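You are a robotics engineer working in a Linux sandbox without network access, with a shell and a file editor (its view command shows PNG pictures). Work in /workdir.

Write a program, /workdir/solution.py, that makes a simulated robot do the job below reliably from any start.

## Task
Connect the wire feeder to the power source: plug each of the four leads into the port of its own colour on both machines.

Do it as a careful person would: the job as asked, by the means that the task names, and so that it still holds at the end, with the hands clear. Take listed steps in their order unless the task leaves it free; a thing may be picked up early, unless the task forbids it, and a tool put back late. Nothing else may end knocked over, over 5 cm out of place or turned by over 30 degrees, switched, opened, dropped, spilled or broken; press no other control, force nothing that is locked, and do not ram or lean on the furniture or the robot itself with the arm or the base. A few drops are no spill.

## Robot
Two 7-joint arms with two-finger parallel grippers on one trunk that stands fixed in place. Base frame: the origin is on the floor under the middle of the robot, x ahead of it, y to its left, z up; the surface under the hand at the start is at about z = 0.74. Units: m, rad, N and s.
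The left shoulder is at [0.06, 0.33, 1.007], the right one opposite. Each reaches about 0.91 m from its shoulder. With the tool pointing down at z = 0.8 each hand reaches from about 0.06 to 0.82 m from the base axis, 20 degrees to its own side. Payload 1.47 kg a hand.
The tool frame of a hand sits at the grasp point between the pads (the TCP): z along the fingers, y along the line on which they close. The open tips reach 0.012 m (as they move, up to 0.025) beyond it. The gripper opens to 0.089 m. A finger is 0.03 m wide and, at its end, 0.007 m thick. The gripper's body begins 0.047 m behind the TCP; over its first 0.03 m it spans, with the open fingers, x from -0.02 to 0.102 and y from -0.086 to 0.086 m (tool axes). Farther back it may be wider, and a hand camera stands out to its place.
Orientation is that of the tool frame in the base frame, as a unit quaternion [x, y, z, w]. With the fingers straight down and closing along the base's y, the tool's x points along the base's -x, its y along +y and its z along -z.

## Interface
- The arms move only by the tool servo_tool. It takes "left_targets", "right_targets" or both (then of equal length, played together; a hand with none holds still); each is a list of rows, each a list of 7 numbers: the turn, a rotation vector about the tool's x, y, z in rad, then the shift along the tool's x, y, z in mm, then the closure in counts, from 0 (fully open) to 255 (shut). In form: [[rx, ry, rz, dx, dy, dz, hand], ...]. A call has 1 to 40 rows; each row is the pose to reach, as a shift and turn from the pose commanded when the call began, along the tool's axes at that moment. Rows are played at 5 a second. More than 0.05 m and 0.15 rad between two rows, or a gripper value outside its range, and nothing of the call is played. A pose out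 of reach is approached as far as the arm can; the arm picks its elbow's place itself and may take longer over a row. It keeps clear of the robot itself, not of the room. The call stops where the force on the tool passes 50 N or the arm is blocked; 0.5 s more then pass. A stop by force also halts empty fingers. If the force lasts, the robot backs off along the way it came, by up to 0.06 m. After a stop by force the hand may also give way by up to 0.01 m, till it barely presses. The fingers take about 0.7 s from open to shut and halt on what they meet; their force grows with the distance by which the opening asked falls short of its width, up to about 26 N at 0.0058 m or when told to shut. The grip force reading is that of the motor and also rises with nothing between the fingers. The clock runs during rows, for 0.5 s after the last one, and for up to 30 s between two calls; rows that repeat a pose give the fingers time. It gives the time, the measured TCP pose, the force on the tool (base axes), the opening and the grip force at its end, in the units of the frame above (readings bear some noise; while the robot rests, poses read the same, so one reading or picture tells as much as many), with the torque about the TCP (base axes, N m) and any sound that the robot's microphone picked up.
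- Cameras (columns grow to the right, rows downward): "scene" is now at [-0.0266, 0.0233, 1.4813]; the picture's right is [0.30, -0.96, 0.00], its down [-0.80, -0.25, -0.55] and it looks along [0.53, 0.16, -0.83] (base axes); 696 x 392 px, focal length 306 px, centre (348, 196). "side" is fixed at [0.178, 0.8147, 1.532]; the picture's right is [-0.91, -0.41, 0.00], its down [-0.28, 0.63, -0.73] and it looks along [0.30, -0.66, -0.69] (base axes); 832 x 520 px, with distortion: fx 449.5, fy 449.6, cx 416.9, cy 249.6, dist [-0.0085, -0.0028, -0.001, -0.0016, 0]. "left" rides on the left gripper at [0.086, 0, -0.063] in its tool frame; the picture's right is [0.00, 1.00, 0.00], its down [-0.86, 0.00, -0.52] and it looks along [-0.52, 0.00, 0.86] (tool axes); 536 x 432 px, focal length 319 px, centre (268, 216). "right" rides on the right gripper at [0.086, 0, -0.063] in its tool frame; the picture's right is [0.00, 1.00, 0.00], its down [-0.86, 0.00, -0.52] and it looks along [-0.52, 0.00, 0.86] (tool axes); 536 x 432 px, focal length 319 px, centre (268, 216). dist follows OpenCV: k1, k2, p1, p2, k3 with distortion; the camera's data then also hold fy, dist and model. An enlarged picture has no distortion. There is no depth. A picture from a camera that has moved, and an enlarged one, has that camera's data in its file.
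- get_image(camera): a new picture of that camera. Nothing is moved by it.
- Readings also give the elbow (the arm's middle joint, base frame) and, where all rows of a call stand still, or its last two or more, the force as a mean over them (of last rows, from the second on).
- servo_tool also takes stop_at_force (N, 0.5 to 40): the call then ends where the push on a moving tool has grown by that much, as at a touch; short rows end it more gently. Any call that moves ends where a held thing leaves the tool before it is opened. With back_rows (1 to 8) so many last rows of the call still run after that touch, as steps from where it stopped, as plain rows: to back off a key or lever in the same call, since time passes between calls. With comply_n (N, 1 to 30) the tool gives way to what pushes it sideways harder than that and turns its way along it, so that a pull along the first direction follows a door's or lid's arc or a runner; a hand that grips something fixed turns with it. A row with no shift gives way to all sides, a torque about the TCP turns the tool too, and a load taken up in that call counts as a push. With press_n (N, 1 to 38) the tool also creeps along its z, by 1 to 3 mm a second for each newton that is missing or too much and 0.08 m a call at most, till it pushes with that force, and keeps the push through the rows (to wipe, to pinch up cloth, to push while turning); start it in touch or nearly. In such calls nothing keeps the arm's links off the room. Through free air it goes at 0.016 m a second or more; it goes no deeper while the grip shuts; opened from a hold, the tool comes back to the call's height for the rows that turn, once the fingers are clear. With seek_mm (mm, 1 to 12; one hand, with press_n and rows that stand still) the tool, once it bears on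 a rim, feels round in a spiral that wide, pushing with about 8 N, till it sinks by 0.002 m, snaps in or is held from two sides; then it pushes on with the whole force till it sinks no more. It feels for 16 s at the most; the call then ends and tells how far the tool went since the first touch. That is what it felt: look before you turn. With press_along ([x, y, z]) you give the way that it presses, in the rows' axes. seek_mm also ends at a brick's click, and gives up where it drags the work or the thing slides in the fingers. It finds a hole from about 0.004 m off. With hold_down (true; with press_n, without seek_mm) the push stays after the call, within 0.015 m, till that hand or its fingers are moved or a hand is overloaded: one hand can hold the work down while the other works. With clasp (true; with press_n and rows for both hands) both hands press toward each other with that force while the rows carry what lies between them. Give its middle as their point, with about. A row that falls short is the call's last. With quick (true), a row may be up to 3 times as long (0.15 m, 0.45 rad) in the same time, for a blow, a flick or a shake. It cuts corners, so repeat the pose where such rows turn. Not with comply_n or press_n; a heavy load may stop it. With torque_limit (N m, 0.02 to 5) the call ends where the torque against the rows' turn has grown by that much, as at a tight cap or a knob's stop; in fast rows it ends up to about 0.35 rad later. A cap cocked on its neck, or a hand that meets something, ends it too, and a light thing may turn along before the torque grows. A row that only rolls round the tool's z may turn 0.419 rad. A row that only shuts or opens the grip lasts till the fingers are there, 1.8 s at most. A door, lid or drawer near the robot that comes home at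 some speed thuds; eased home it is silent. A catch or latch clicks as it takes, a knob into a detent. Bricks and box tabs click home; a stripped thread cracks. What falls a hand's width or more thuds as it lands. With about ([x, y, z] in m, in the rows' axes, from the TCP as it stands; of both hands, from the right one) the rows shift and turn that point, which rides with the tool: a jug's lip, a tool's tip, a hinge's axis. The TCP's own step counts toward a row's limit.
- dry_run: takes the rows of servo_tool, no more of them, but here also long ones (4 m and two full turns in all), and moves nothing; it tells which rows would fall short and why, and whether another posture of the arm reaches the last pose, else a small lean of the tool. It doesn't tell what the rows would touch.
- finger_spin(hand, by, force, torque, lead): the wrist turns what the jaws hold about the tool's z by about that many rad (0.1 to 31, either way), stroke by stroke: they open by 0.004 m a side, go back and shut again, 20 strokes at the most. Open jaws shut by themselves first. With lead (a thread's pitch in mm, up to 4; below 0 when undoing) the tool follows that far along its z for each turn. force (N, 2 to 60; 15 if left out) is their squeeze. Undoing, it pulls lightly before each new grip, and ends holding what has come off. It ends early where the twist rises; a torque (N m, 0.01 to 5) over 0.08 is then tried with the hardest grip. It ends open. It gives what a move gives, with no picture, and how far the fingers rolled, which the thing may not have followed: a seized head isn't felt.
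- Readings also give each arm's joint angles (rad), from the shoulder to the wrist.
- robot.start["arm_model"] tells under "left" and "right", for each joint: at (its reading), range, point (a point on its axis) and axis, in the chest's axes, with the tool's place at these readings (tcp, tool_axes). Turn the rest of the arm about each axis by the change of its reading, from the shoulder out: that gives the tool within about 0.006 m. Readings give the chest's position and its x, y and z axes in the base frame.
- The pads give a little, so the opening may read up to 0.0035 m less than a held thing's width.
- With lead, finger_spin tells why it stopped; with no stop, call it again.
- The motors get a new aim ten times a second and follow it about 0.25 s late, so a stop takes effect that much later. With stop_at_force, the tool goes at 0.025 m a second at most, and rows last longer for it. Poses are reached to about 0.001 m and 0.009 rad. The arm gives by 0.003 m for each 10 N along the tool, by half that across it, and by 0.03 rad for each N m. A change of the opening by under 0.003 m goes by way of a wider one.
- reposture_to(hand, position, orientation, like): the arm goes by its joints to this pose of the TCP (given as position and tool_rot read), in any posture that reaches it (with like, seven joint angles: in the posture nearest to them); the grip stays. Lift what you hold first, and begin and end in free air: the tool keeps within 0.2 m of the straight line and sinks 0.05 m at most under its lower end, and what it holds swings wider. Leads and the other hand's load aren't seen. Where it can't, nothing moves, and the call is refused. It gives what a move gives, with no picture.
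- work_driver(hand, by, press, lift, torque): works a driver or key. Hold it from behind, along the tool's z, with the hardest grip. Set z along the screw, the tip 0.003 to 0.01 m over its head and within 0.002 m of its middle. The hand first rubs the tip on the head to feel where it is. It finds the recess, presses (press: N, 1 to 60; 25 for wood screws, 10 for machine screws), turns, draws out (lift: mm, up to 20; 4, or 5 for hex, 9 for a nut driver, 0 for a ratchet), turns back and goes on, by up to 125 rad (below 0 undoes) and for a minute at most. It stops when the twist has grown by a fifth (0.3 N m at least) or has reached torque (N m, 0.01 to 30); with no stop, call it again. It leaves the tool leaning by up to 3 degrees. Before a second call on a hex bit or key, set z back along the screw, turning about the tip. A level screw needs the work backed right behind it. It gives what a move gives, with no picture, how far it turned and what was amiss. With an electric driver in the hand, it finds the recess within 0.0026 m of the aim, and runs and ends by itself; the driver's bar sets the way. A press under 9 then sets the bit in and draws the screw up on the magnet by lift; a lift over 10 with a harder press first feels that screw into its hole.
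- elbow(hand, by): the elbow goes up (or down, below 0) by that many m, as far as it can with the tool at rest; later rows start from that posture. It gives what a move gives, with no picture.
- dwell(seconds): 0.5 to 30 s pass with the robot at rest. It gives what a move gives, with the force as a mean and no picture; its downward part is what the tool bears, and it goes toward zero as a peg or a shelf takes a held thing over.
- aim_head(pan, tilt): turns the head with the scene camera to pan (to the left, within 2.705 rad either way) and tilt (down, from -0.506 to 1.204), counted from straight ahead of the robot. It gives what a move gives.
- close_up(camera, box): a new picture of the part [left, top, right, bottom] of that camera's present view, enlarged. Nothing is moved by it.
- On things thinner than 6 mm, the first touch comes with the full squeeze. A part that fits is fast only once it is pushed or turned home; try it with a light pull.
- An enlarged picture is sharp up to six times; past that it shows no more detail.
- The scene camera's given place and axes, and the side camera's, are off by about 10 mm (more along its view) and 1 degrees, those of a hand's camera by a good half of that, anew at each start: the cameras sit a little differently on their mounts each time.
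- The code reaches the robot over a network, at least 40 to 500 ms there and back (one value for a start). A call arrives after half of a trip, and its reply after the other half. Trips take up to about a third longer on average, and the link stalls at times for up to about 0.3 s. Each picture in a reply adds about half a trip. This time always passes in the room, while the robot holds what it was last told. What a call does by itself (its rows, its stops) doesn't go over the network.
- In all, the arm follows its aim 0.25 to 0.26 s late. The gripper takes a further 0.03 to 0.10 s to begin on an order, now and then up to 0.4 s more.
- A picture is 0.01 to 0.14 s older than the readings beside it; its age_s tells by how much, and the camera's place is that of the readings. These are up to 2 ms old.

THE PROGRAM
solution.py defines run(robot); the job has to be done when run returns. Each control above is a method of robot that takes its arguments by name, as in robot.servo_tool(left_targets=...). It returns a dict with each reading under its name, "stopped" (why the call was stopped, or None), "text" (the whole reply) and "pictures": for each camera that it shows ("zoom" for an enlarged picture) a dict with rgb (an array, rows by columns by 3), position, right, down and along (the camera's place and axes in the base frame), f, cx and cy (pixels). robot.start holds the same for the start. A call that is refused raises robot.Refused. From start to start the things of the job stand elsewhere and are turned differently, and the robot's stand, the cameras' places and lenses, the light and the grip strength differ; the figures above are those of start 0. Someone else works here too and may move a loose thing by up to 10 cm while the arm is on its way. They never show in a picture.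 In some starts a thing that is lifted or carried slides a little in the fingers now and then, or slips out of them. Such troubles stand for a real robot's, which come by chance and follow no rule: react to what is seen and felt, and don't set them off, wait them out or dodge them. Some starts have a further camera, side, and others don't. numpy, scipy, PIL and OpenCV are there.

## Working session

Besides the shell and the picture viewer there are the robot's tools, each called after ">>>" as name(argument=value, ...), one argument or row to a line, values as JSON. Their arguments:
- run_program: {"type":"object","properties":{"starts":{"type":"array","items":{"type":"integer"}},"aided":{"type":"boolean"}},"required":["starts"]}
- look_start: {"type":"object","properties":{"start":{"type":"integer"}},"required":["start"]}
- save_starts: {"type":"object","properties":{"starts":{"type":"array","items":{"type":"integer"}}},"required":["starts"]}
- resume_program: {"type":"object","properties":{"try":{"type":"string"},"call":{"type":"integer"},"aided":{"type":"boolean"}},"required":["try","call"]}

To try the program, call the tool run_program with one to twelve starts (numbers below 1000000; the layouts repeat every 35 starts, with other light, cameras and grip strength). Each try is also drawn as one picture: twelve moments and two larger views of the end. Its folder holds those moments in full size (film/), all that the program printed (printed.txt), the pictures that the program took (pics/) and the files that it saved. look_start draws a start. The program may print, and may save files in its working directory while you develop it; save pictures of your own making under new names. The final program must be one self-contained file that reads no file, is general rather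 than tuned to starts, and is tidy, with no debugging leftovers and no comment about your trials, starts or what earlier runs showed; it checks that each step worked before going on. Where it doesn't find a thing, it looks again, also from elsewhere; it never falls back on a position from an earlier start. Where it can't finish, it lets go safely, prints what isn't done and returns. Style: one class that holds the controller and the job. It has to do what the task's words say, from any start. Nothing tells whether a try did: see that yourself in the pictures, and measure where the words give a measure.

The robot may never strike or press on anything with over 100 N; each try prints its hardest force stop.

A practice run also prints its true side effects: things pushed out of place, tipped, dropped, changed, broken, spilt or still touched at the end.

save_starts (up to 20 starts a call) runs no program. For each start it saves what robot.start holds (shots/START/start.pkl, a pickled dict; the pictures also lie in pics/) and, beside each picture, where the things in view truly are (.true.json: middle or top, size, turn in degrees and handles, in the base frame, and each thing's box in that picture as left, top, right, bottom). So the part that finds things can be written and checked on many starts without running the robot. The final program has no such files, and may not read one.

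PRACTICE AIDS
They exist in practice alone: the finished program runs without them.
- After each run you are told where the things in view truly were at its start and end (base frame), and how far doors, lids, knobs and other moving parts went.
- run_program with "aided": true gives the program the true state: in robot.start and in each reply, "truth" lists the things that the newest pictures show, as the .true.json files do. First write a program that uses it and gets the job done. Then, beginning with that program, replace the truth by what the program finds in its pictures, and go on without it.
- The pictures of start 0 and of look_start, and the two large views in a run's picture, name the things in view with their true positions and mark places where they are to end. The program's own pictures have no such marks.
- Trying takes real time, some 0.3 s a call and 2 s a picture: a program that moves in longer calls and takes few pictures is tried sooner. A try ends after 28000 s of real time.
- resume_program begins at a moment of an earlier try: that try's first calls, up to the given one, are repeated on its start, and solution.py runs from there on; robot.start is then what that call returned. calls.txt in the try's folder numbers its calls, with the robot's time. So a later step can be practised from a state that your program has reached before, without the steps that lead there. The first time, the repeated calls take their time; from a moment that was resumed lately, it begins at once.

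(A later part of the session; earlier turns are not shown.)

>>> run_program(
  starts=[285708,744384,59578,179980,129931,426487,538069,282887,436785,623723],
)

```text
start 285708: the program ran to its end; ended at 581 s after 342 calls; force stops 0; side effects: none; picture: runs/030_start285708/film.png
truly, at the start (base frame, m): blue water hose middle [0.418, 0.124, 0.745]; blue plug middle [0.407, 0.423, 0.747], turned 2.0 degrees; blue plug middle [0.38, -0.168, 0.748], turned 158.0 degrees; yellow gas hose middle [0.394, 0.007, 0.743]; yellow plug middle [0.33, 0.302, 0.747], turned 13.0 degrees; yellow plug middle [0.458, -0.288, 0.747], turned -169.0 degrees; black power cable middle [0.509, -0.08, 0.747]; black plug middle [0.442, 0.215, 0.749], turned -166.0 degrees; black plug middle [0.552, -0.379, 0.75], turned 2.0 degrees; red return hose middle [0.526, -0.012, 0.744]; red plug middle [0.503, 0.285, 0.747], turned 10.0 degrees; red plug middle [0.5, -0.309, 0.747], turned 176.0 degrees; power source middle [0.696, 0.229, 0.855], turned -81.0 degrees
truly, at the end (base frame, m): blue water hose middle [0.426, 0.054, 0.764]; blue plug middle [0.55, 0.237, 0.79], turned -80.0 degrees; blue plug middle [0.565, -0.137, 0.79], turned -99.0 degrees; yellow gas hose middle [0.423, 0.06, 0.768]; yellow plug middle [0.57, 0.111, 0.79], turned -81.0 degrees; yellow plug middle [0.584, -0.011, 0.79], turned -98.0 degrees; black power cable middle [0.426, 0.104, 0.767]; black plug middle [0.539, 0.301, 0.79], turned 100.0 degrees; black plug middle [0.575, -0.074, 0.79], turned 81.0 degrees; red return hose middle [0.433, 0.004, 0.766]; red plug middle [0.56, 0.174, 0.79], turned -81.0 degrees; red plug middle [0.556, -0.201, 0.79], turned -98.0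 degrees
truly, parts that move: white sample box lid flap turns from 90 (shut) to 0 (open) degrees: 0 at the start, 0 to 0 on the way, 0 at the end; white sample box lid turns from 90 (shut) to 0 (open) degrees: 0 at the start, 0 to 0 on the way, 0 at the end; white sample box left lid wing turns from 90 (shut) to 0 (open) degrees: 0 at the start, 0 to 0 on the way, 0 at the end
Done: all four leads are seated in both machines.

start 744384: the program ran to its end; ended at 747 s after 363 calls; force stops 0; side effects: none; picture: runs/030_start744384/film.png
truly, at the start (base frame, m): blue water hose middle [0.297, 0.161, 0.744]; blue plug middle [0.313, 0.463, 0.747], turned -3.0 degrees; blue plug middle [0.281, -0.141, 0.747], turned 177.0 degrees; yellow gas hose middle [0.398, 0.131, 0.743]; yellow plug middle [0.408, 0.432, 0.747], turned -2.0 degrees; yellow plug middle [0.388, -0.17, 0.747], turned -179.0 degrees; black power cable middle [0.437, -0.007, 0.744]; black plug middle [0.513, 0.284, 0.749], turned -21.0 degrees; black plug middle [0.419, -0.308, 0.749], turned -177.0 degrees; red return hose middle [0.513, 0.173, 0.744]; red plug middle [0.561, 0.471, 0.747], turned -10.0 degrees; red plug middle [0.459, -0.124, 0.747], turned 170.0 degrees; power source middle [0.722, 0.237, 0.855], turned -90.0 degrees
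truly, at the end (base frame, m): blue water hose middle [0.452, 0.076, 0.774]; blue plug middle [0.578, 0.268, 0.79], turned -89.0 degrees; blue plug middle [0.575, -0.121, 0.79], turned -84.0 degrees; yellow gas hose middle [0.419, 0.079, 0.763]; yellow plug middle [0.579, 0.14, 0.79], turned -90.0 degrees; yellow plug middle [0.561, 0.006, 0.79], turned -84.0 degrees; black power cable middle [0.453, 0.137, 0.764]; black plug middle [0.578, 0.332, 0.79], turned -89.0 degrees; black plug middle [0.568, -0.057, 0.79], turned -85.0 degrees; red return hose middle [0.456, 0.006, 0.764]; red plug middle [0.579, 0.204, 0.79], turned 91.0 degrees; red plug middle [0.582, -0.184, 0.79], turned 95.0 degrees; white sample box lid flap middle [0.417, -0.6, 0.741], turned to 0.0 degrees (shut 90.0, open 0.0)
truly, parts that move: white sample box lid flap turns from 90 (shut) to 0 (open) degrees: 0 at the start, 0 to 0 on the way, 0 at the end
Done: all four leads are seated in both machines.

start 59578: the program ran to its end; ended at 576 s after 347 calls; force stops 0; side effects: none; picture: runs/030_start59578/film.png
truly, at the start (base frame, m): blue water hose middle [0.327, 0.097, 0.744]; blue plug middle [0.336, 0.399, 0.747], turned -2.0 degrees; blue plug middle [0.318, -0.204, 0.747], turned 178.0 degrees; yellow gas hose middle [0.424, 0.161, 0.743]; yellow plug middle [0.439, 0.463, 0.747], turned -3.0 degrees; yellow plug middle [0.407, -0.14, 0.747], turned 177.0 degrees; black power cable middle [0.467, 0.044, 0.744]; black plug middle [0.476, 0.346, 0.749], turned -2.0 degrees; black plug middle [0.453, -0.257, 0.749], turned 178.0 degrees; red return hose middle [0.555, -0.022, 0.744]; red plug middle [0.558, 0.28, 0.747], turned -1.0 degrees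; red plug middle [0.547, -0.324, 0.747], turned 179.0 degrees
truly, at the end (base frame, m): blue water hose middle [0.474, 0.115, 0.769]; blue plug middle [0.626, 0.28, 0.79], turned -78.0 degrees; blue plug middle [0.596, -0.074, 0.79], turned -103.0 degrees; yellow gas hose middle [0.488, 0.131, 0.766]; yellow plug middle [0.651, 0.155, 0.79], turned -79.0 degrees; yellow plug middle [0.625, 0.051, 0.79], turned -103.0 degrees; black power cable middle [0.478, 0.173, 0.763]; black plug middle [0.613, 0.343, 0.79], turned -78.0 degrees; black plug middle [0.611, -0.012, 0.79], turned -103.0 degrees; red return hose middle [0.478, 0.052, 0.762]; red plug middle [0.638, 0.217, 0.79], turned -79.0 degrees; red plug middle [0.581, -0.136, 0.79], turned -103.0 degrees; white sample box lid flap middle [0.467, -0.6, 0.741], turned to 0.0 degrees (shut 90.0, open 0.0)
truly, parts that move: white sample box lid flap turns from 90 (shut) to 0 (open) degrees: 0 at the start, 0 to 0 on the way, 0 at the end; white sample box right lid wing turns from 90 (shut) to 0 (open) degrees: 0 at the start, 0 to 0 on the way, 0 at the end; white sample box lid turns from 90 (shut) to 0 (open) degrees: 0 at the start, 0 to 0 on the way, 0 at the end
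Done: all four leads are seated in both machines.

start 179980: the program ran to its end; ended at 579 s after 332 calls; force stops 0; side effects: none; picture: runs/030_start179980/film.png
truly, at the start (base frame, m): blue water hose middle [0.284, 0.069, 0.744]; blue plug middle [0.255, 0.37, 0.747], turned 6.0 degrees; blue plug middle [0.313, -0.231, 0.747], turned -174.0 degrees; yellow gas hose middle [0.338, 0.087, 0.743]; yellow plug middle [0.305, 0.387, 0.747], turned 6.0 degrees; yellow plug middle [0.369, -0.214, 0.747], turned -174.0 degrees; black power cable middle [0.416, -0.055, 0.746]; black plug middle [0.382, 0.246, 0.749], turned 6.0 degrees; black plug middle [0.438, -0.356, 0.749], turned -177.0 degrees; red return hose middle [0.433, 0.018, 0.744]; red plug middle [0.45, 0.319, 0.747], turned -3.0 degrees; red plug middle [0.41, -0.283, 0.747], turned 177.0 degrees; power source middle [0.652, 0.191, 0.855], turned -90.0 degrees; wire feeder middle [0.667, -0.12, 0.835], turned -93.0 degrees
truly, at the end (base frame, m): blue water hose middle [0.383, 0.045, 0.771]; blue plug middle [0.509, 0.222, 0.79], turned -90.0 degrees; blue plug middle [0.523, -0.143, 0.79], turned -94.0 degrees; yellow gas hose middle [0.367, 0.057, 0.765]; yellow plug middle [0.509, 0.094, 0.79], turned -90.0 degrees; yellow plug middle [0.53, -0.016, 0.79], turned -93.0 degrees; black power cable middle [0.39, 0.106, 0.762]; black plug middle [0.508, 0.286, 0.79], turned -89.0 degrees; black plug middle [0.527, -0.079, 0.79], turned -94.0 degrees; red return hose middle [0.387, -0.021, 0.762]; red plug middle [0.509, 0.158, 0.79], turned -89.0 degrees; red plug middle [0.519, -0.207, 0.79], turned -93.0 degrees
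truly, parts that move: white sample box lid flap turns from 90 (shut) to 0 (open) degrees: 0 at the start, 0 to 0 on the way, 0 at the end; white sample box lid turns from 90 (shut) to 0 (open) degrees: 0 at the start, 0 to 0 on the way, 0 at the end; white sample box right lid wing turns from 90 (shut) to 0 (open) degrees: 0 at the start, 0 to 0 on the way, 0 at the end
Done: all four leads are seated in both machines.

start 129931: the program ran to its end; ended at 659 s after 358 calls; force stops 0; side effects: none; picture: runs/030_start129931/film.png
truly, at the start (base frame, m): blue water hose middle [0.314, 0.139, 0.744]; blue plug middle [0.316, 0.441, 0.747], turned 0.0 degrees; blue plug middle [0.312, -0.163, 0.747], turned 180.0 degrees; yellow gas hose middle [0.457, 0.144, 0.743]; yellow plug middle [0.437, 0.445, 0.747], turned 4.0 degrees; yellow plug middle [0.475, -0.157, 0.747], turned -177.0 degrees; black power cable middle [0.442, -0.001, 0.746]; black plug middle [0.492, 0.294, 0.749], turned -15.0 degrees; black plug middle [0.397, -0.299, 0.749], turned 170.0 degrees; red return hose middle [0.551, 0.013, 0.744]; red plug middle [0.543, 0.315, 0.747], turned 1.0 degrees; red plug middle [0.554, -0.289, 0.747], turned -179.0 degrees; wire feeder middle [0.721, -0.065, 0.835], turned -90.0 degrees
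truly, at the end (base frame, m): blue water hose middle [0.448, 0.092, 0.769]; blue plug middle [0.579, 0.28, 0.79], turned -81.0 degrees; blue plug middle [0.579, -0.097, 0.79], turned -90.0 degrees; yellow gas hose middle [0.446, 0.118, 0.764]; yellow plug middle [0.598, 0.154, 0.79], turned -82.0 degrees; yellow plug middle [0.578, 0.031, 0.79], turned -89.0 degrees; black power cable middle [0.447, 0.152, 0.763]; black plug middle [0.569, 0.344, 0.789], turned -80.0 degrees; black plug middle [0.578, -0.033, 0.79], turned -90.0 degrees; red return hose middle [0.458, 0.024, 0.762]; red plug middle [0.589, 0.217, 0.79], turned -81.0 degrees; red plug middle [0.579, -0.161, 0.79], turned -90.0 degrees; white sample box lid flap middle [0.417, -0.599, 0.741], turned to 0.0 degrees (shut 90.0, open 0.0)
truly, parts that move: white sample box lid flap turns from 90 (shut) to 0 (open) degrees: 0 at the start, 0 to 0 on the way, 0 at the end; white sample box right lid wing turns from 90 (shut) to 0 (open) degrees: 0 at the start, 0 to 0 on the way, 0 at the end; white sample box lid turns from 90 (shut) to 0 (open) degrees: 0 at the start, 0 to 0 on the way, 0 at the end
Done: all four leads are seated in both machines.

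start 426487: the program ran to its end; ended at 705 s after 347 calls; force stops 0; side effects: none; picture: runs/030_start426487/film.png
truly, at the start (base frame, m): blue water hose middle [0.367, -0.078, 0.744]; blue plug middle [0.396, 0.222, 0.748], turned -10.0 degrees; blue plug middle [0.348, -0.379, 0.747], turned 176.0 degrees; yellow gas hose middle [0.412, 0.055, 0.743]; yellow plug middle [0.373, 0.355, 0.747], turned 5.0 degrees; yellow plug middle [0.45, -0.244, 0.747], turned -173.0 degrees; black power cable middle [0.502, 0.061, 0.744]; black plug middle [0.501, 0.363, 0.749], turned 0.0 degrees; black plug middle [0.498, -0.241, 0.749], turned 180.0 degrees; red return hose middle [0.584, -0.013, 0.744]; red plug middle [0.533, 0.284, 0.747], turned 9.0 degrees; red plug middle [0.63, -0.312, 0.747], turned -171.0 degrees
truly, at the end (base frame, m): blue water hose middle [0.503, 0.02, 0.768]; blue plug middle [0.61, 0.21, 0.79], turned -82.0 degrees; blue plug middle [0.657, -0.164, 0.79], turned -93.0 degrees; yellow gas hose middle [0.493, 0.033, 0.765]; yellow plug middle [0.629, 0.084, 0.79], turned -82.0 degrees; yellow plug middle [0.664, -0.036, 0.79], turned -93.0 degrees; black power cable middle [0.503, 0.076, 0.763]; black plug middle [0.601, 0.273, 0.79], turned -81.0 degrees; black plug middle [0.66, -0.1, 0.79], turned -93.0 degrees; red return hose middle [0.514, -0.044, 0.761]; red plug middle [0.619, 0.147, 0.79], turned -82.0 degrees; red plug middle [0.653, -0.228, 0.79], turned -93.0 degrees
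truly, parts that move: white sample box lid flap turns from 90 (shut) to 0 (open) degrees: 0 at the start, 0 to 0 on the way, 0 at the end; white sample box right lid wing turns from 90 (shut) to 0 (open) degrees: 0 at the start, 0 to 0 on the way, 0 at the end
Done: all four leads are seated in both machines.

start 538069: the program ran to its end; ended at 725 s after 409 calls; force stops 0; side effects: none; picture: runs/030_start538069/film.png
truly, at the start (base frame, m): blue water hose middle [0.288, 0.122, 0.744]; blue plug middle [0.292, 0.424, 0.747], turned -1.0 degrees; blue plug middle [0.284, -0.18, 0.747], turned 179.0 degrees; yellow gas hose middle [0.386, 0.136, 0.743]; yellow plug middle [0.421, 0.436, 0.747], turned -7.0 degrees; yellow plug middle [0.349, -0.164, 0.747], turned 173.0 degrees; black power cable middle [0.489, 0.127, 0.748]; black plug middle [0.489, 0.43, 0.75], turned -179.0 degrees; black plug middle [0.484, -0.175, 0.75], turned -3.0 degrees; red return hose middle [0.534, 0.029, 0.744]; red plug middle [0.469, 0.32, 0.747], turned 5.0 degrees; red plug middle [0.595, -0.266, 0.747], turned -170.0 degrees
truly, at the end (base frame, m): blue water hose middle [0.439, 0.08, 0.773]; blue plug middle [0.574, 0.261, 0.79], turned -81.0 degrees; blue plug middle [0.576, -0.1, 0.79], turned -91.0 degrees; yellow gas hose middle [0.432, 0.092, 0.767]; yellow plug middle [0.593, 0.135, 0.79], turned -81.0 degrees; yellow plug middle [0.578, 0.028, 0.79], turned -91.0 degrees; black power cable middle [0.436, 0.132, 0.765]; black plug middle [0.563, 0.324, 0.789], turned 100.0 degrees; black plug middle [0.577, -0.036, 0.79], turned 89.0 degrees; red return hose middle [0.444, 0.014, 0.768]; red plug middle [0.583, 0.198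, 0.79], turned 99.0 degrees; red plug middle [0.575, -0.164, 0.79], turned 88.0 degrees; white sample box lid flap middle [0.417, -0.6, 0.741], turned to 0.0 degrees (shut 90.0, open 0.0)
truly, parts that move: white sample box lid flap turns from 90 (shut) to 0 (open) degrees: 0 at the start, 0 to 0 on the way, 0 at the end; white sample box right lid wing turns from 90 (shut) to 0 (open) degrees: 0 at the start, 0 to 0 on the way, 0 at the end
A lead slipped out of the right hand.
Done: all four leads are seated in both machines.

start 282887: the program ran to its end; ended at 564 s after 330 calls; force stops 0; side effects: none; picture: runs/030_start282887/film.png
truly, at the start (base frame, m): blue water hose middle [0.287, 0.017, 0.744]; blue plug middle [0.268, 0.318, 0.747], turned 4.0 degrees; blue plug middle [0.307, -0.285, 0.747], turned -176.0 degrees; yellow gas hose middle [0.397, -0.019, 0.743]; yellow plug middle [0.368, 0.28, 0.747], turned 1.0 degrees; yellow plug middle [0.432, -0.319, 0.747], turned -177.0 degrees; black power cable middle [0.394, -0.045, 0.746]; black plug middle [0.426, 0.256, 0.749], turned -5.0 degrees; black plug middle [0.356, -0.345, 0.749], turned 172.0 degrees; red return hose middle [0.451, 0.086, 0.744]; red plug middle [0.457, 0.388, 0.747], turned -2.0 degrees; red plug middle [0.44, -0.216, 0.747], turned 178.0 degrees
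truly, at the end (base frame, m): blue water hose middle [0.427, 0.037, 0.768]; blue plug middle [0.569, 0.211, 0.79], turned -79.0 degrees; blue plug middle [0.559, -0.143, 0.79], turned -96.0 degrees; yellow gas hose middle [0.437, 0.052, 0.764]; yellow plug middle [0.594, 0.086, 0.79], turned -79.0 degrees; yellow plug middle [0.571, -0.016, 0.79], turned -95.0 degrees; black power cable middle [0.427, 0.098, 0.764]; black plug middle [0.556, 0.274, 0.79], turned -79.0 degrees; black plug middle [0.565, -0.079, 0.79], turned -96.0 degrees; red return hose middle [0.436, -0.025, 0.761]; red plug middle [0.581, 0.149, 0.79], turned -79.0 degrees; red plug middle [0.552, -0.207, 0.79], turned -96.0 degrees; white sample box lid flap middle [0.417, -0.649, 0.741], turned to 0.0 degrees (shut 90.0, open 0.0)
truly, parts that move: white sample box lid flap turns from 90 (shut) to 0 (open) degrees: 0 at the start, 0 to 0 on the way, 0 at the end
Done: all four leads are seated in both machines.

start 436785: the program ran to its end; ended at 612 s after 358 calls; force stops 0; side effects: none; picture: runs/030_start436785/film.png
truly, at the start (base frame, m): blue water hose middle [0.339, 0.13, 0.744]; blue plug middle [0.36, 0.431, 0.747], turned -4.0 degrees; blue plug middle [0.319, -0.172, 0.747], turned 176.0 degrees; yellow gas hose middle [0.366, 0.029, 0.743]; yellow plug middle [0.378, 0.331, 0.747], turned -2.0 degrees; yellow plug middle [0.352, -0.272, 0.747], turned 178.0 degrees; black power cable middle [0.566, 0.104, 0.744]; black plug middle [0.561, 0.406, 0.749], turned 1.0 degrees; black plug middle [0.566, -0.198, 0.749], turned -179.0 degrees; red return hose middle [0.489, 0.113, 0.744]; red plug middle [0.482, 0.415, 0.747], turned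 1.0 degrees; red plug middle [0.491, -0.189, 0.747], turned -179.0 degrees
truly, at the end (base frame, m): blue water hose middle [0.475, 0.15, 0.77]; blue plug middle [0.607, 0.338, 0.79], turned -77.0 degrees; blue plug middle [0.601, -0.054, 0.79], turned -102.0 degrees; yellow gas hose middle [0.479, 0.161, 0.765]; yellow plug middle [0.636, 0.214, 0.79], turned -77.0 degrees; yellow plug middle [0.628, 0.071, 0.79], turned -102.0 degrees; black power cable middle [0.478, 0.206, 0.763]; black plug middle [0.593, 0.4, 0.79], turned -77.0 degrees; black plug middle [0.615, 0.009, 0.79], turned -102.0 degrees; red return hose middle [0.479, 0.083, 0.763]; red plug middle [0.621, 0.276, 0.79], turned -77.0 degrees; red plug middle [0.588, -0.116, 0.79], turned -102.0 degrees; white sample box lid flap middle [0.467, -0.55, 0.741], turned to 0.0 degrees (shut 90.0, open 0.0); white sample box left lid wing middle [0.363, -0.647, 0.741], turned to 0.0 degrees (shut 90.0, open 0.0)
truly, parts that move: white sample box lid flap turns from 90 (shut) to 0 (open) degrees: 0 at the start, 0 to 0 on the way, 0 at the end; white sample box left lid wing turns from 90 (shut) to 0 (open) degrees: 0 at the start, 0 to 0 on the way, 0 at the end; white sample box right lid wing turns from 90 (shut) to 0 (open) degrees: 0 at the start, 0 to 0 on the way, 0 at the end; white sample box lid turns from 90 (shut) to 0 (open) degrees: 0 at the start, 0 to 0 on the way, 0 at the end
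Done: all four leads are seated in both machines.

start 623723: the program ran to its end; ended at 590 s after 348 calls; force stops 0; side effects: none; picture: runs/030_start623723/film.png
truly, at the start (base frame, m): blue water hose middle [0.345, 0.153, 0.745]; blue plug middle [0.263, 0.444, 0.747], turned 14.0 degrees; blue plug middle [0.438, -0.135, 0.747], turned -161.0 degrees; yellow gas hose middle [0.289, 0.124, 0.743]; yellow plug middle [0.351, 0.417, 0.747], turned -16.0 degrees; yellow plug middle [0.239, -0.173, 0.747], turned 168.0 degrees; black power cable middle [0.401, 0.124, 0.746]; black plug middle [0.407, 0.425, 0.749], turned -2.0 degrees; black plug middle [0.379, -0.176, 0.749], turned 174.0 degrees; red return hose middle [0.463, 0.095, 0.744]; red plug middle [0.46, 0.398, 0.747], turned 0.0 degrees; red plug middle [0.461, -0.206, 0.747], turned -180.0 degrees; wire feeder middle [0.679, -0.005, 0.835], turned -101.0 degrees; power source middle [0.688, 0.379, 0.855], turned -78.0 degrees
truly, at the end (base frame, m): blue water hose middle [0.408, 0.192, 0.765]; blue plug middle [0.541, 0.381, 0.79], turned -78.0 degrees; blue plug middle [0.533, -0.009, 0.79], turned -101.0 degrees; yellow gas hose middle [0.408, 0.194, 0.766]; yellow plug middle [0.568, 0.256, 0.79], turned -78.0 degrees; yellow plug middle [0.557, 0.116, 0.79], turned -101.0 degrees; black power cable middle [0.41, 0.25, 0.763]; black plug middle [0.528, 0.443, 0.79], turned -78.0 degrees; black plug middle [0.545, 0.054, 0.79], turned -101.0 degrees; red return hose middle [0.412, 0.129, 0.762]; red plug middle [0.554, 0.318, 0.79], turned -78.0 degrees; red plug middle [0.52, -0.072, 0.79], turned -101.0 degrees; white sample box lid flap middle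 [0.417, -0.5, 0.741], turned to 0.0 degrees (shut 90.0, open 0.0); white sample box left lid wing middle [0.313, -0.597, 0.741], turned to 0.0 degrees (shut 90.0, open 0.0); white sample box lid middle [0.417, -0.6, 0.741], turned to 0.0 degrees (shut 90.0, open 0.0)
truly, parts that move: white sample box lid flap turns from 90 (shut) to 0 (open) degrees: 0 at the start, 0 to 0 on the way, 0 at the end; white sample box left lid wing turns from 90 (shut) to 0 (open) degrees: 0 at the start, 0 to 0 on the way, 0 at the end; white sample box lid turns from 90 (shut) to 0 (open) degrees: 0 at the start, 0 to 0 on the way, 0 at the end; white sample box right lid wing turns from 90 (shut) to 0 (open) degrees: 0 at the start, 0 to 0 on the way, 0 at the end
Done: all four leads are seated in both machines.
```

```bash
cd /workdir && ls runs/030_start285708/film runs/030_start285708/pics | head -40; ls runs/030_start285708/pics | tail -14
python3 - <<'E'
import numpy as np
# true end places: per machine, in port order from the robot's left
D={285708:([(.539,.301),(.55,.237),(.56,.174),(.57,.111)],[(.584,-.011),(.575,-.074),(.565,-.137),(.556,-.201)],(.696,.229),None),
744384:([(.578,.332),(.578,.268),(.579,.204),(.579,.14)],[(.561,.006),(.568,-.057),(.575,-.121),(.582,-.184)],(.722,.237),None),
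59578:([(.613,.343),(.626,.28),(.638,.217),(.651,.155)],[(.625,.051),(.611,-.012),(.596,-.074),(.581,-.136)],None,None),
179980:([(.508,.286),(.509,.222),(.509,.158),(.509,.094)],[(.53,-.016),(.527,-.079),(.523,-.143),(.519,-.207)],(.652,.191),(.667,-.12)),
129931:([(.569,.344),(.579,.28),(.589,.217),(.598,.154)],[(.578,.031),(.578,-.033),(.579,-.097),(.579,-.161)],None,(.721,-.065)),
426487:([(.601,.273),(.61,.21),(.619,.147),(.629,.084)],[(.664,-.036),(.66,-.1),(.657,-.164),(.653,-.228)],None,None),
538069:([(.563,.324),(.574,.261),(.583,.198),(.593,.135)],[(.578,.028),(.577,-.036),(.576,-.1),(.575,-.164)],None,None),
282887:([(.556,.274),(.569,.211),(.581,.149),(.594,.086)],[(.571,-.016),(.565,-.079),(.559,-.143),(.552,-.207)],None,None),
436785:([(.593,.4),(.607,.338),(.621,.276),(.636,.214)],[(.628,.071),(.615,.009),(.601,-.054),(.588,-.116)],None,None),
623723:([(.528,.443),(.541,.381),(.554,.318),(.568,.256)],[(.557,.116),(.545,.054),(.533,-.009),(.52,-.072)],(.688,.379),(.679,-.005))}
for s,(a,b,ma,mb) in D.items():
    out=[]
    for p,m in ((a,ma),(b,mb)):
        p=np.array(p);c=p.mean(0);v=np.linalg.svd(p-c)[2]
        out.append('pitch %s offline %.1f %s'%(np.round(1000*np.linalg.norm(np.diff(p,axis=0),axis=1)),1000*abs((p-c)@v[1]).max(),'' if m is None else 'from middle %.1f'%(1000*abs((m-c)@v[1]))))
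    print(s,' | '.join(out))
E
```

```text
runs/030_start285708/film:
00_0s.png
01_23s.png
02_52s.png
03_79s.png
04_103s.png
05_135s.png
06_187s.png
07_234s.png
08_291s.png
09_359s.png
10_470s.png
11_581s.png

runs/030_start285708/pics:
000_left.json
000_left.png
000_right.json
000_right.png
000_scene.json
000_scene.png
000_side.json
000_side.png
001_left.json
001_left.png
002_right.json
002_right.png
008_scene.json
008_scene.png
010_zoom.json
010_zoom.png
013_left.json
013_left.png
017_left.json
017_left.png
020_left.json
020_left.png
024_left.json
024_left.png
032_right.json
369_zoom.json
369_zoom.png
370_zoom.json
370_zoom.png
376_right.json
376_right.png
377_zoom.json
377_zoom.png
378_zoom.json
378_zoom.png
379_zoom.json
379_zoom.png
380_zoom.json
380_zoom.png
285708 pitch [65. 64. 64.] offline 0.3 from middle 143.2 | pitch [64. 64. 65.] offline 0.4 
744384 pitch [64. 64. 64.] offline 0.3 from middle 143.5 | pitch [63. 64. 63.] offline 0.0 
59578 pitch [64. 64. 63.] offline 0.4  | pitch [65. 64. 64.] offline 0.5 
179980 pitch [64. 64. 64.] offline 0.4 from middle 143.3 | pitch [63. 64. 64.] offline 0.4 from middle 142.5
129931 pitch [65. 64. 64.] offline 0.4  | pitch [64. 64. 64.] offline 0.3 from middle 142.5
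426487 pitch [64. 64. 64.] offline 0.4  | pitch [64. 64. 64.] offline 0.3 
538069 pitch [64. 64. 64.] offline 0.7  | pitch [64. 64. 64.] offline 0.0 
282887 pitch [64. 63. 64.] offline 0.2  | pitch [63. 64. 64.] offline 0.4 
436785 pitch [64. 64. 64.] offline 0.4  | pitch [63. 65. 63.] offline 0.2 
623723 pitch [63. 64. 64.] offline 0.5 from middle 143.3 | pitch [63. 64. 64.] offline 0.4 from middle 142.9
```

```bash
cd /workdir && python3 - <<'E'
import glob,os,cv2,numpy as np
tiles=[]
for d in sorted(glob.glob('runs/030_*')):
    f=sorted([p for p in glob.glob(d+'/pics/*.png') if p.endswith(('left.png','right.png'))],key=lambda p:int(os.path.basename(p).split('_')[0]))[-2:]
    for p in f:
        im=cv2.imread(p)[20:260,60:476]
        im=cv2.resize(im,(364,210),interpolation=cv2.INTER_AREA)
        cv2.putText(im,d.split('start')[1],(4,200),0,0.5,(0,255,255),1)
        tiles.append(im)
cv2.imwrite('my/final_ports.png',np.vstack([np.hstack(tiles[i:i+4]) for i in range(0,20,4)]))
t=[]
for d in sorted(glob.glob('runs/030_*')):
    im=cv2.imread(sorted(glob.glob(d+'/film/*.png'))[-1]); im=cv2.resize(im,(480,270),interpolation=cv2.INTER_AREA)
    cv2.putText(im,d.split('start')[1],(200,16),0,0.5,(0,255,255),1); t.append(im)
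t+= [np.zeros_like(t[0])]*2
cv2.imwrite('my/final_ends.png',np.vstack([np.hstack(t[i:i+3]) for i in range(0,12,3)]))
E
md5sum solution.py runs/030_start285708/solution.py; grep -nE "open\(|pickle|truth|np\.load|imread|imwrite|DEV" solution.py; for d in runs/030_*; do ls $d/pics | grep -c "000_side.png"; done | tr '\n' ' '
```

```text
68caf86fe57862a4d042b77282697810  solution.py
68caf86fe57862a4d042b77282697810  runs/030_start285708/solution.py
1 1 1 1 1 1 1 1 1 1 
```

View /workdir/my/final_ports.png

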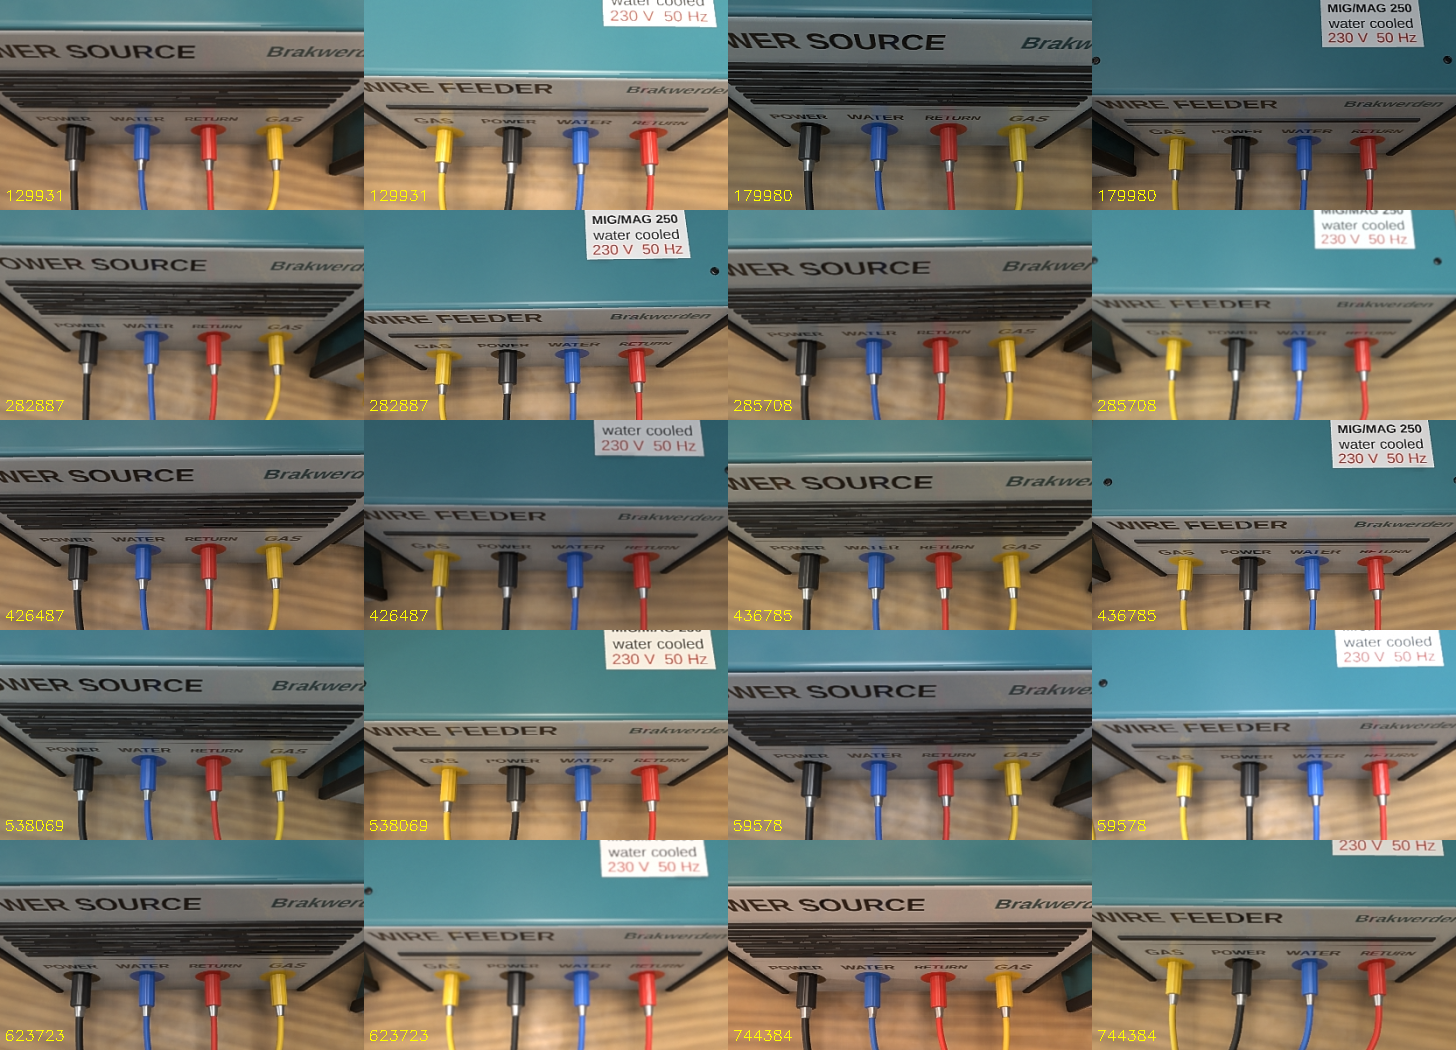

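View /workdir/my/final_ends.png

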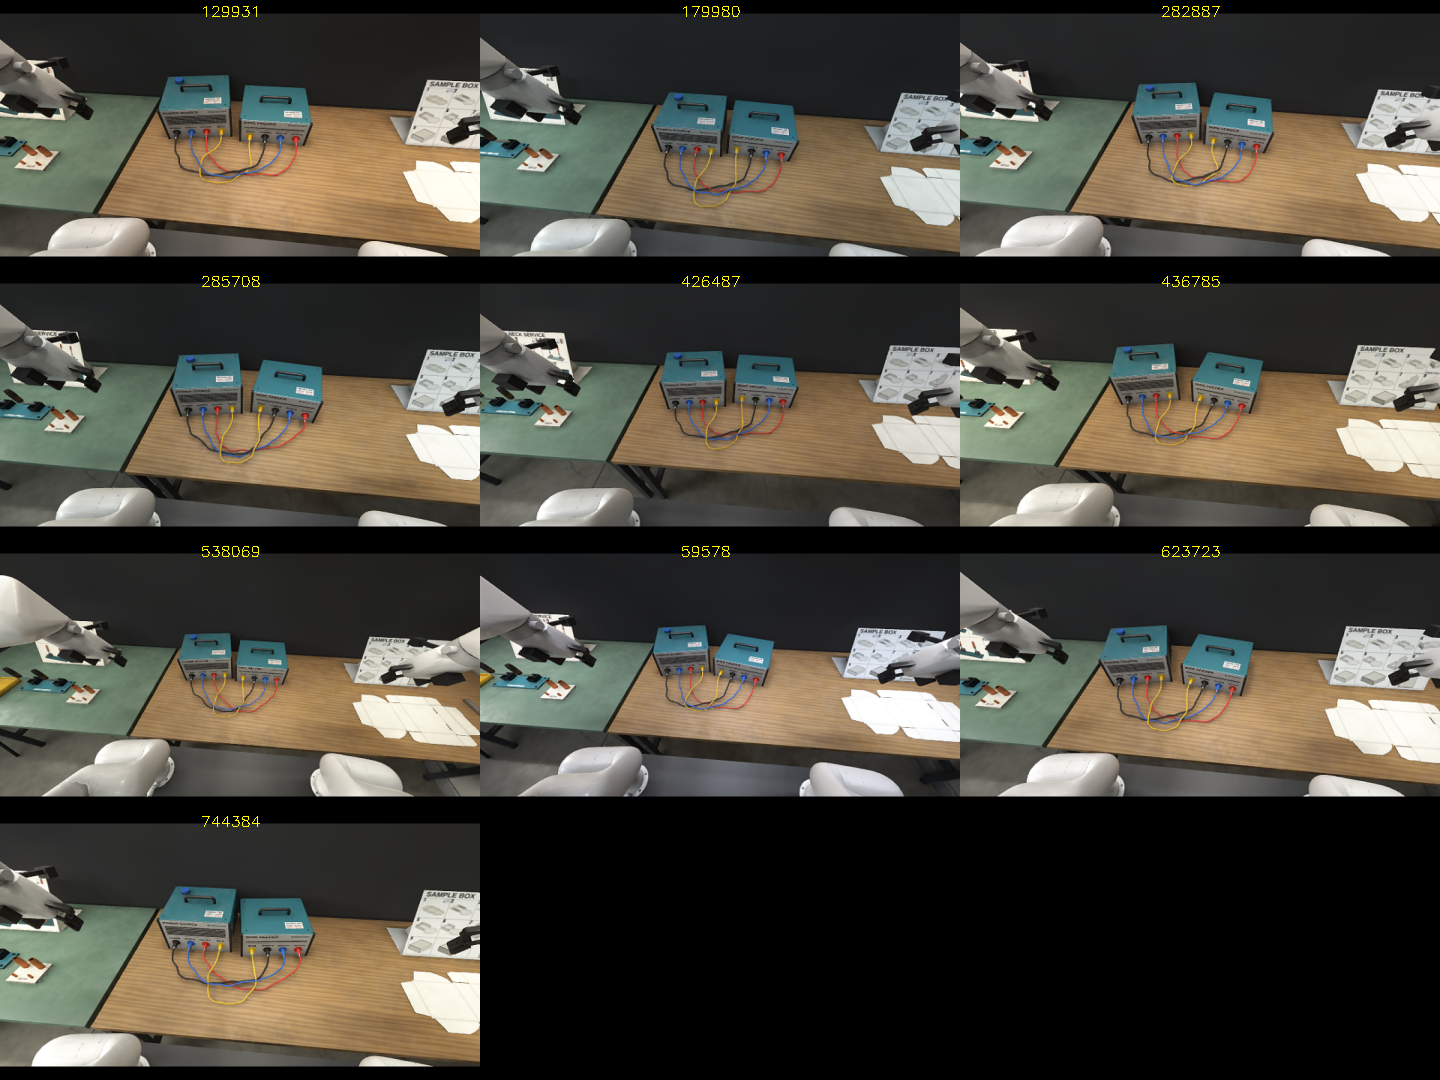

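```bash
cd /workdir && python3 - <<'E'
import glob,os,cv2,numpy as np
d='runs/030_start538069'
f=sorted(glob.glob(d+'/pics/*right.png'),key=lambda p:int(os.path.basename(p).split('_')[0]))[7:]
t=[]
for p in f:
    im=cv2.resize(cv2.imread(p),(210,170),interpolation=cv2.INTER_AREA)
    cv2.putText(im,os.path.basename(p)[:3],(4,14),0,0.5,(0,255,255),1); t.append(im)
while len(t)%7: t.append(np.zeros_like(t[0]))
cv2.imwrite('my/slip.png',np.vstack([np.hstack(t[i:i+7]) for i in range(0,len(t),7)]))
E
```

```text
(no output)
```

View /workdir/my/slip.png

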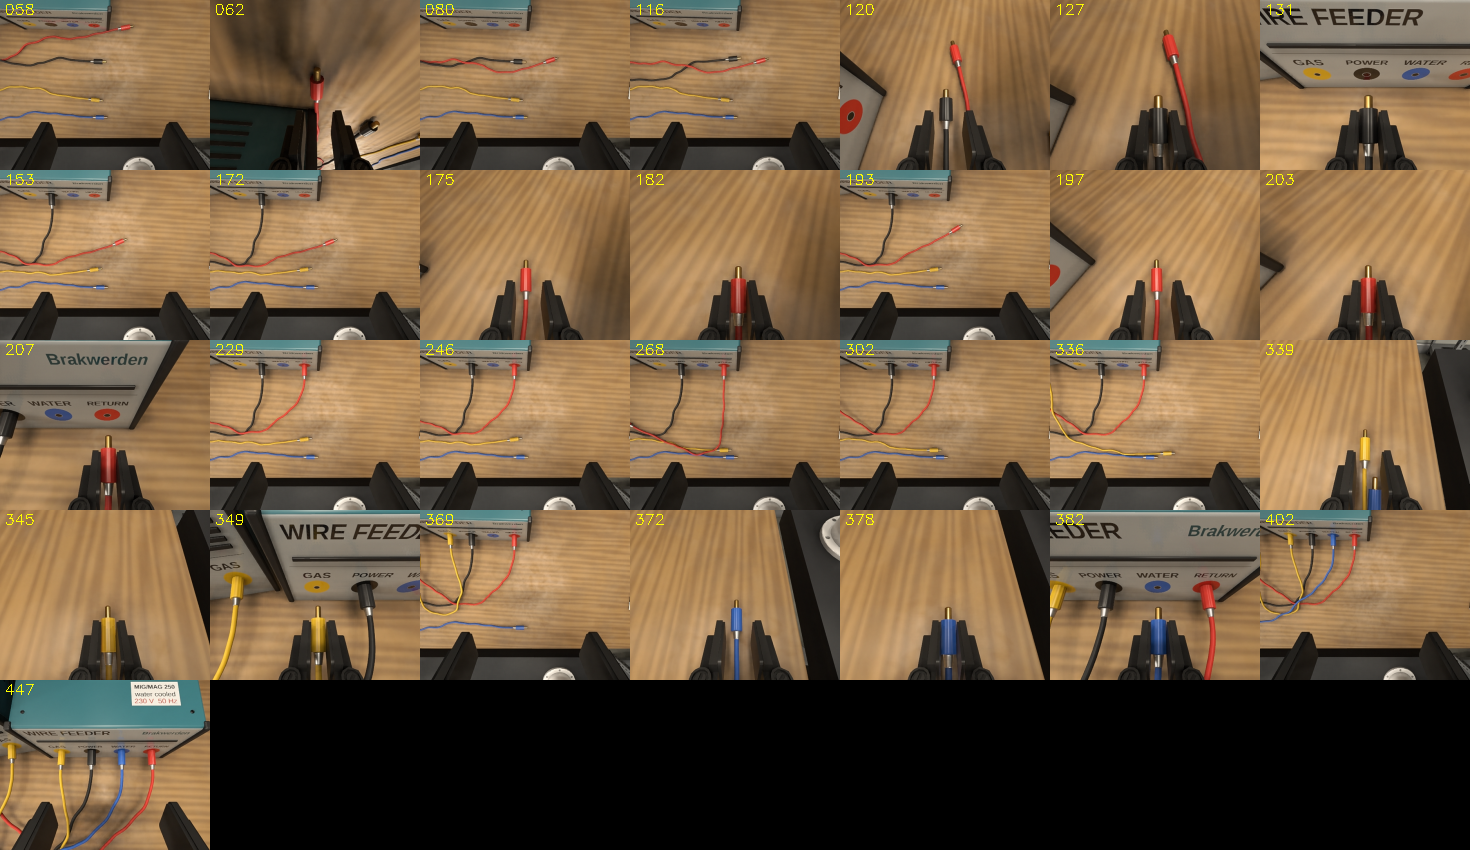

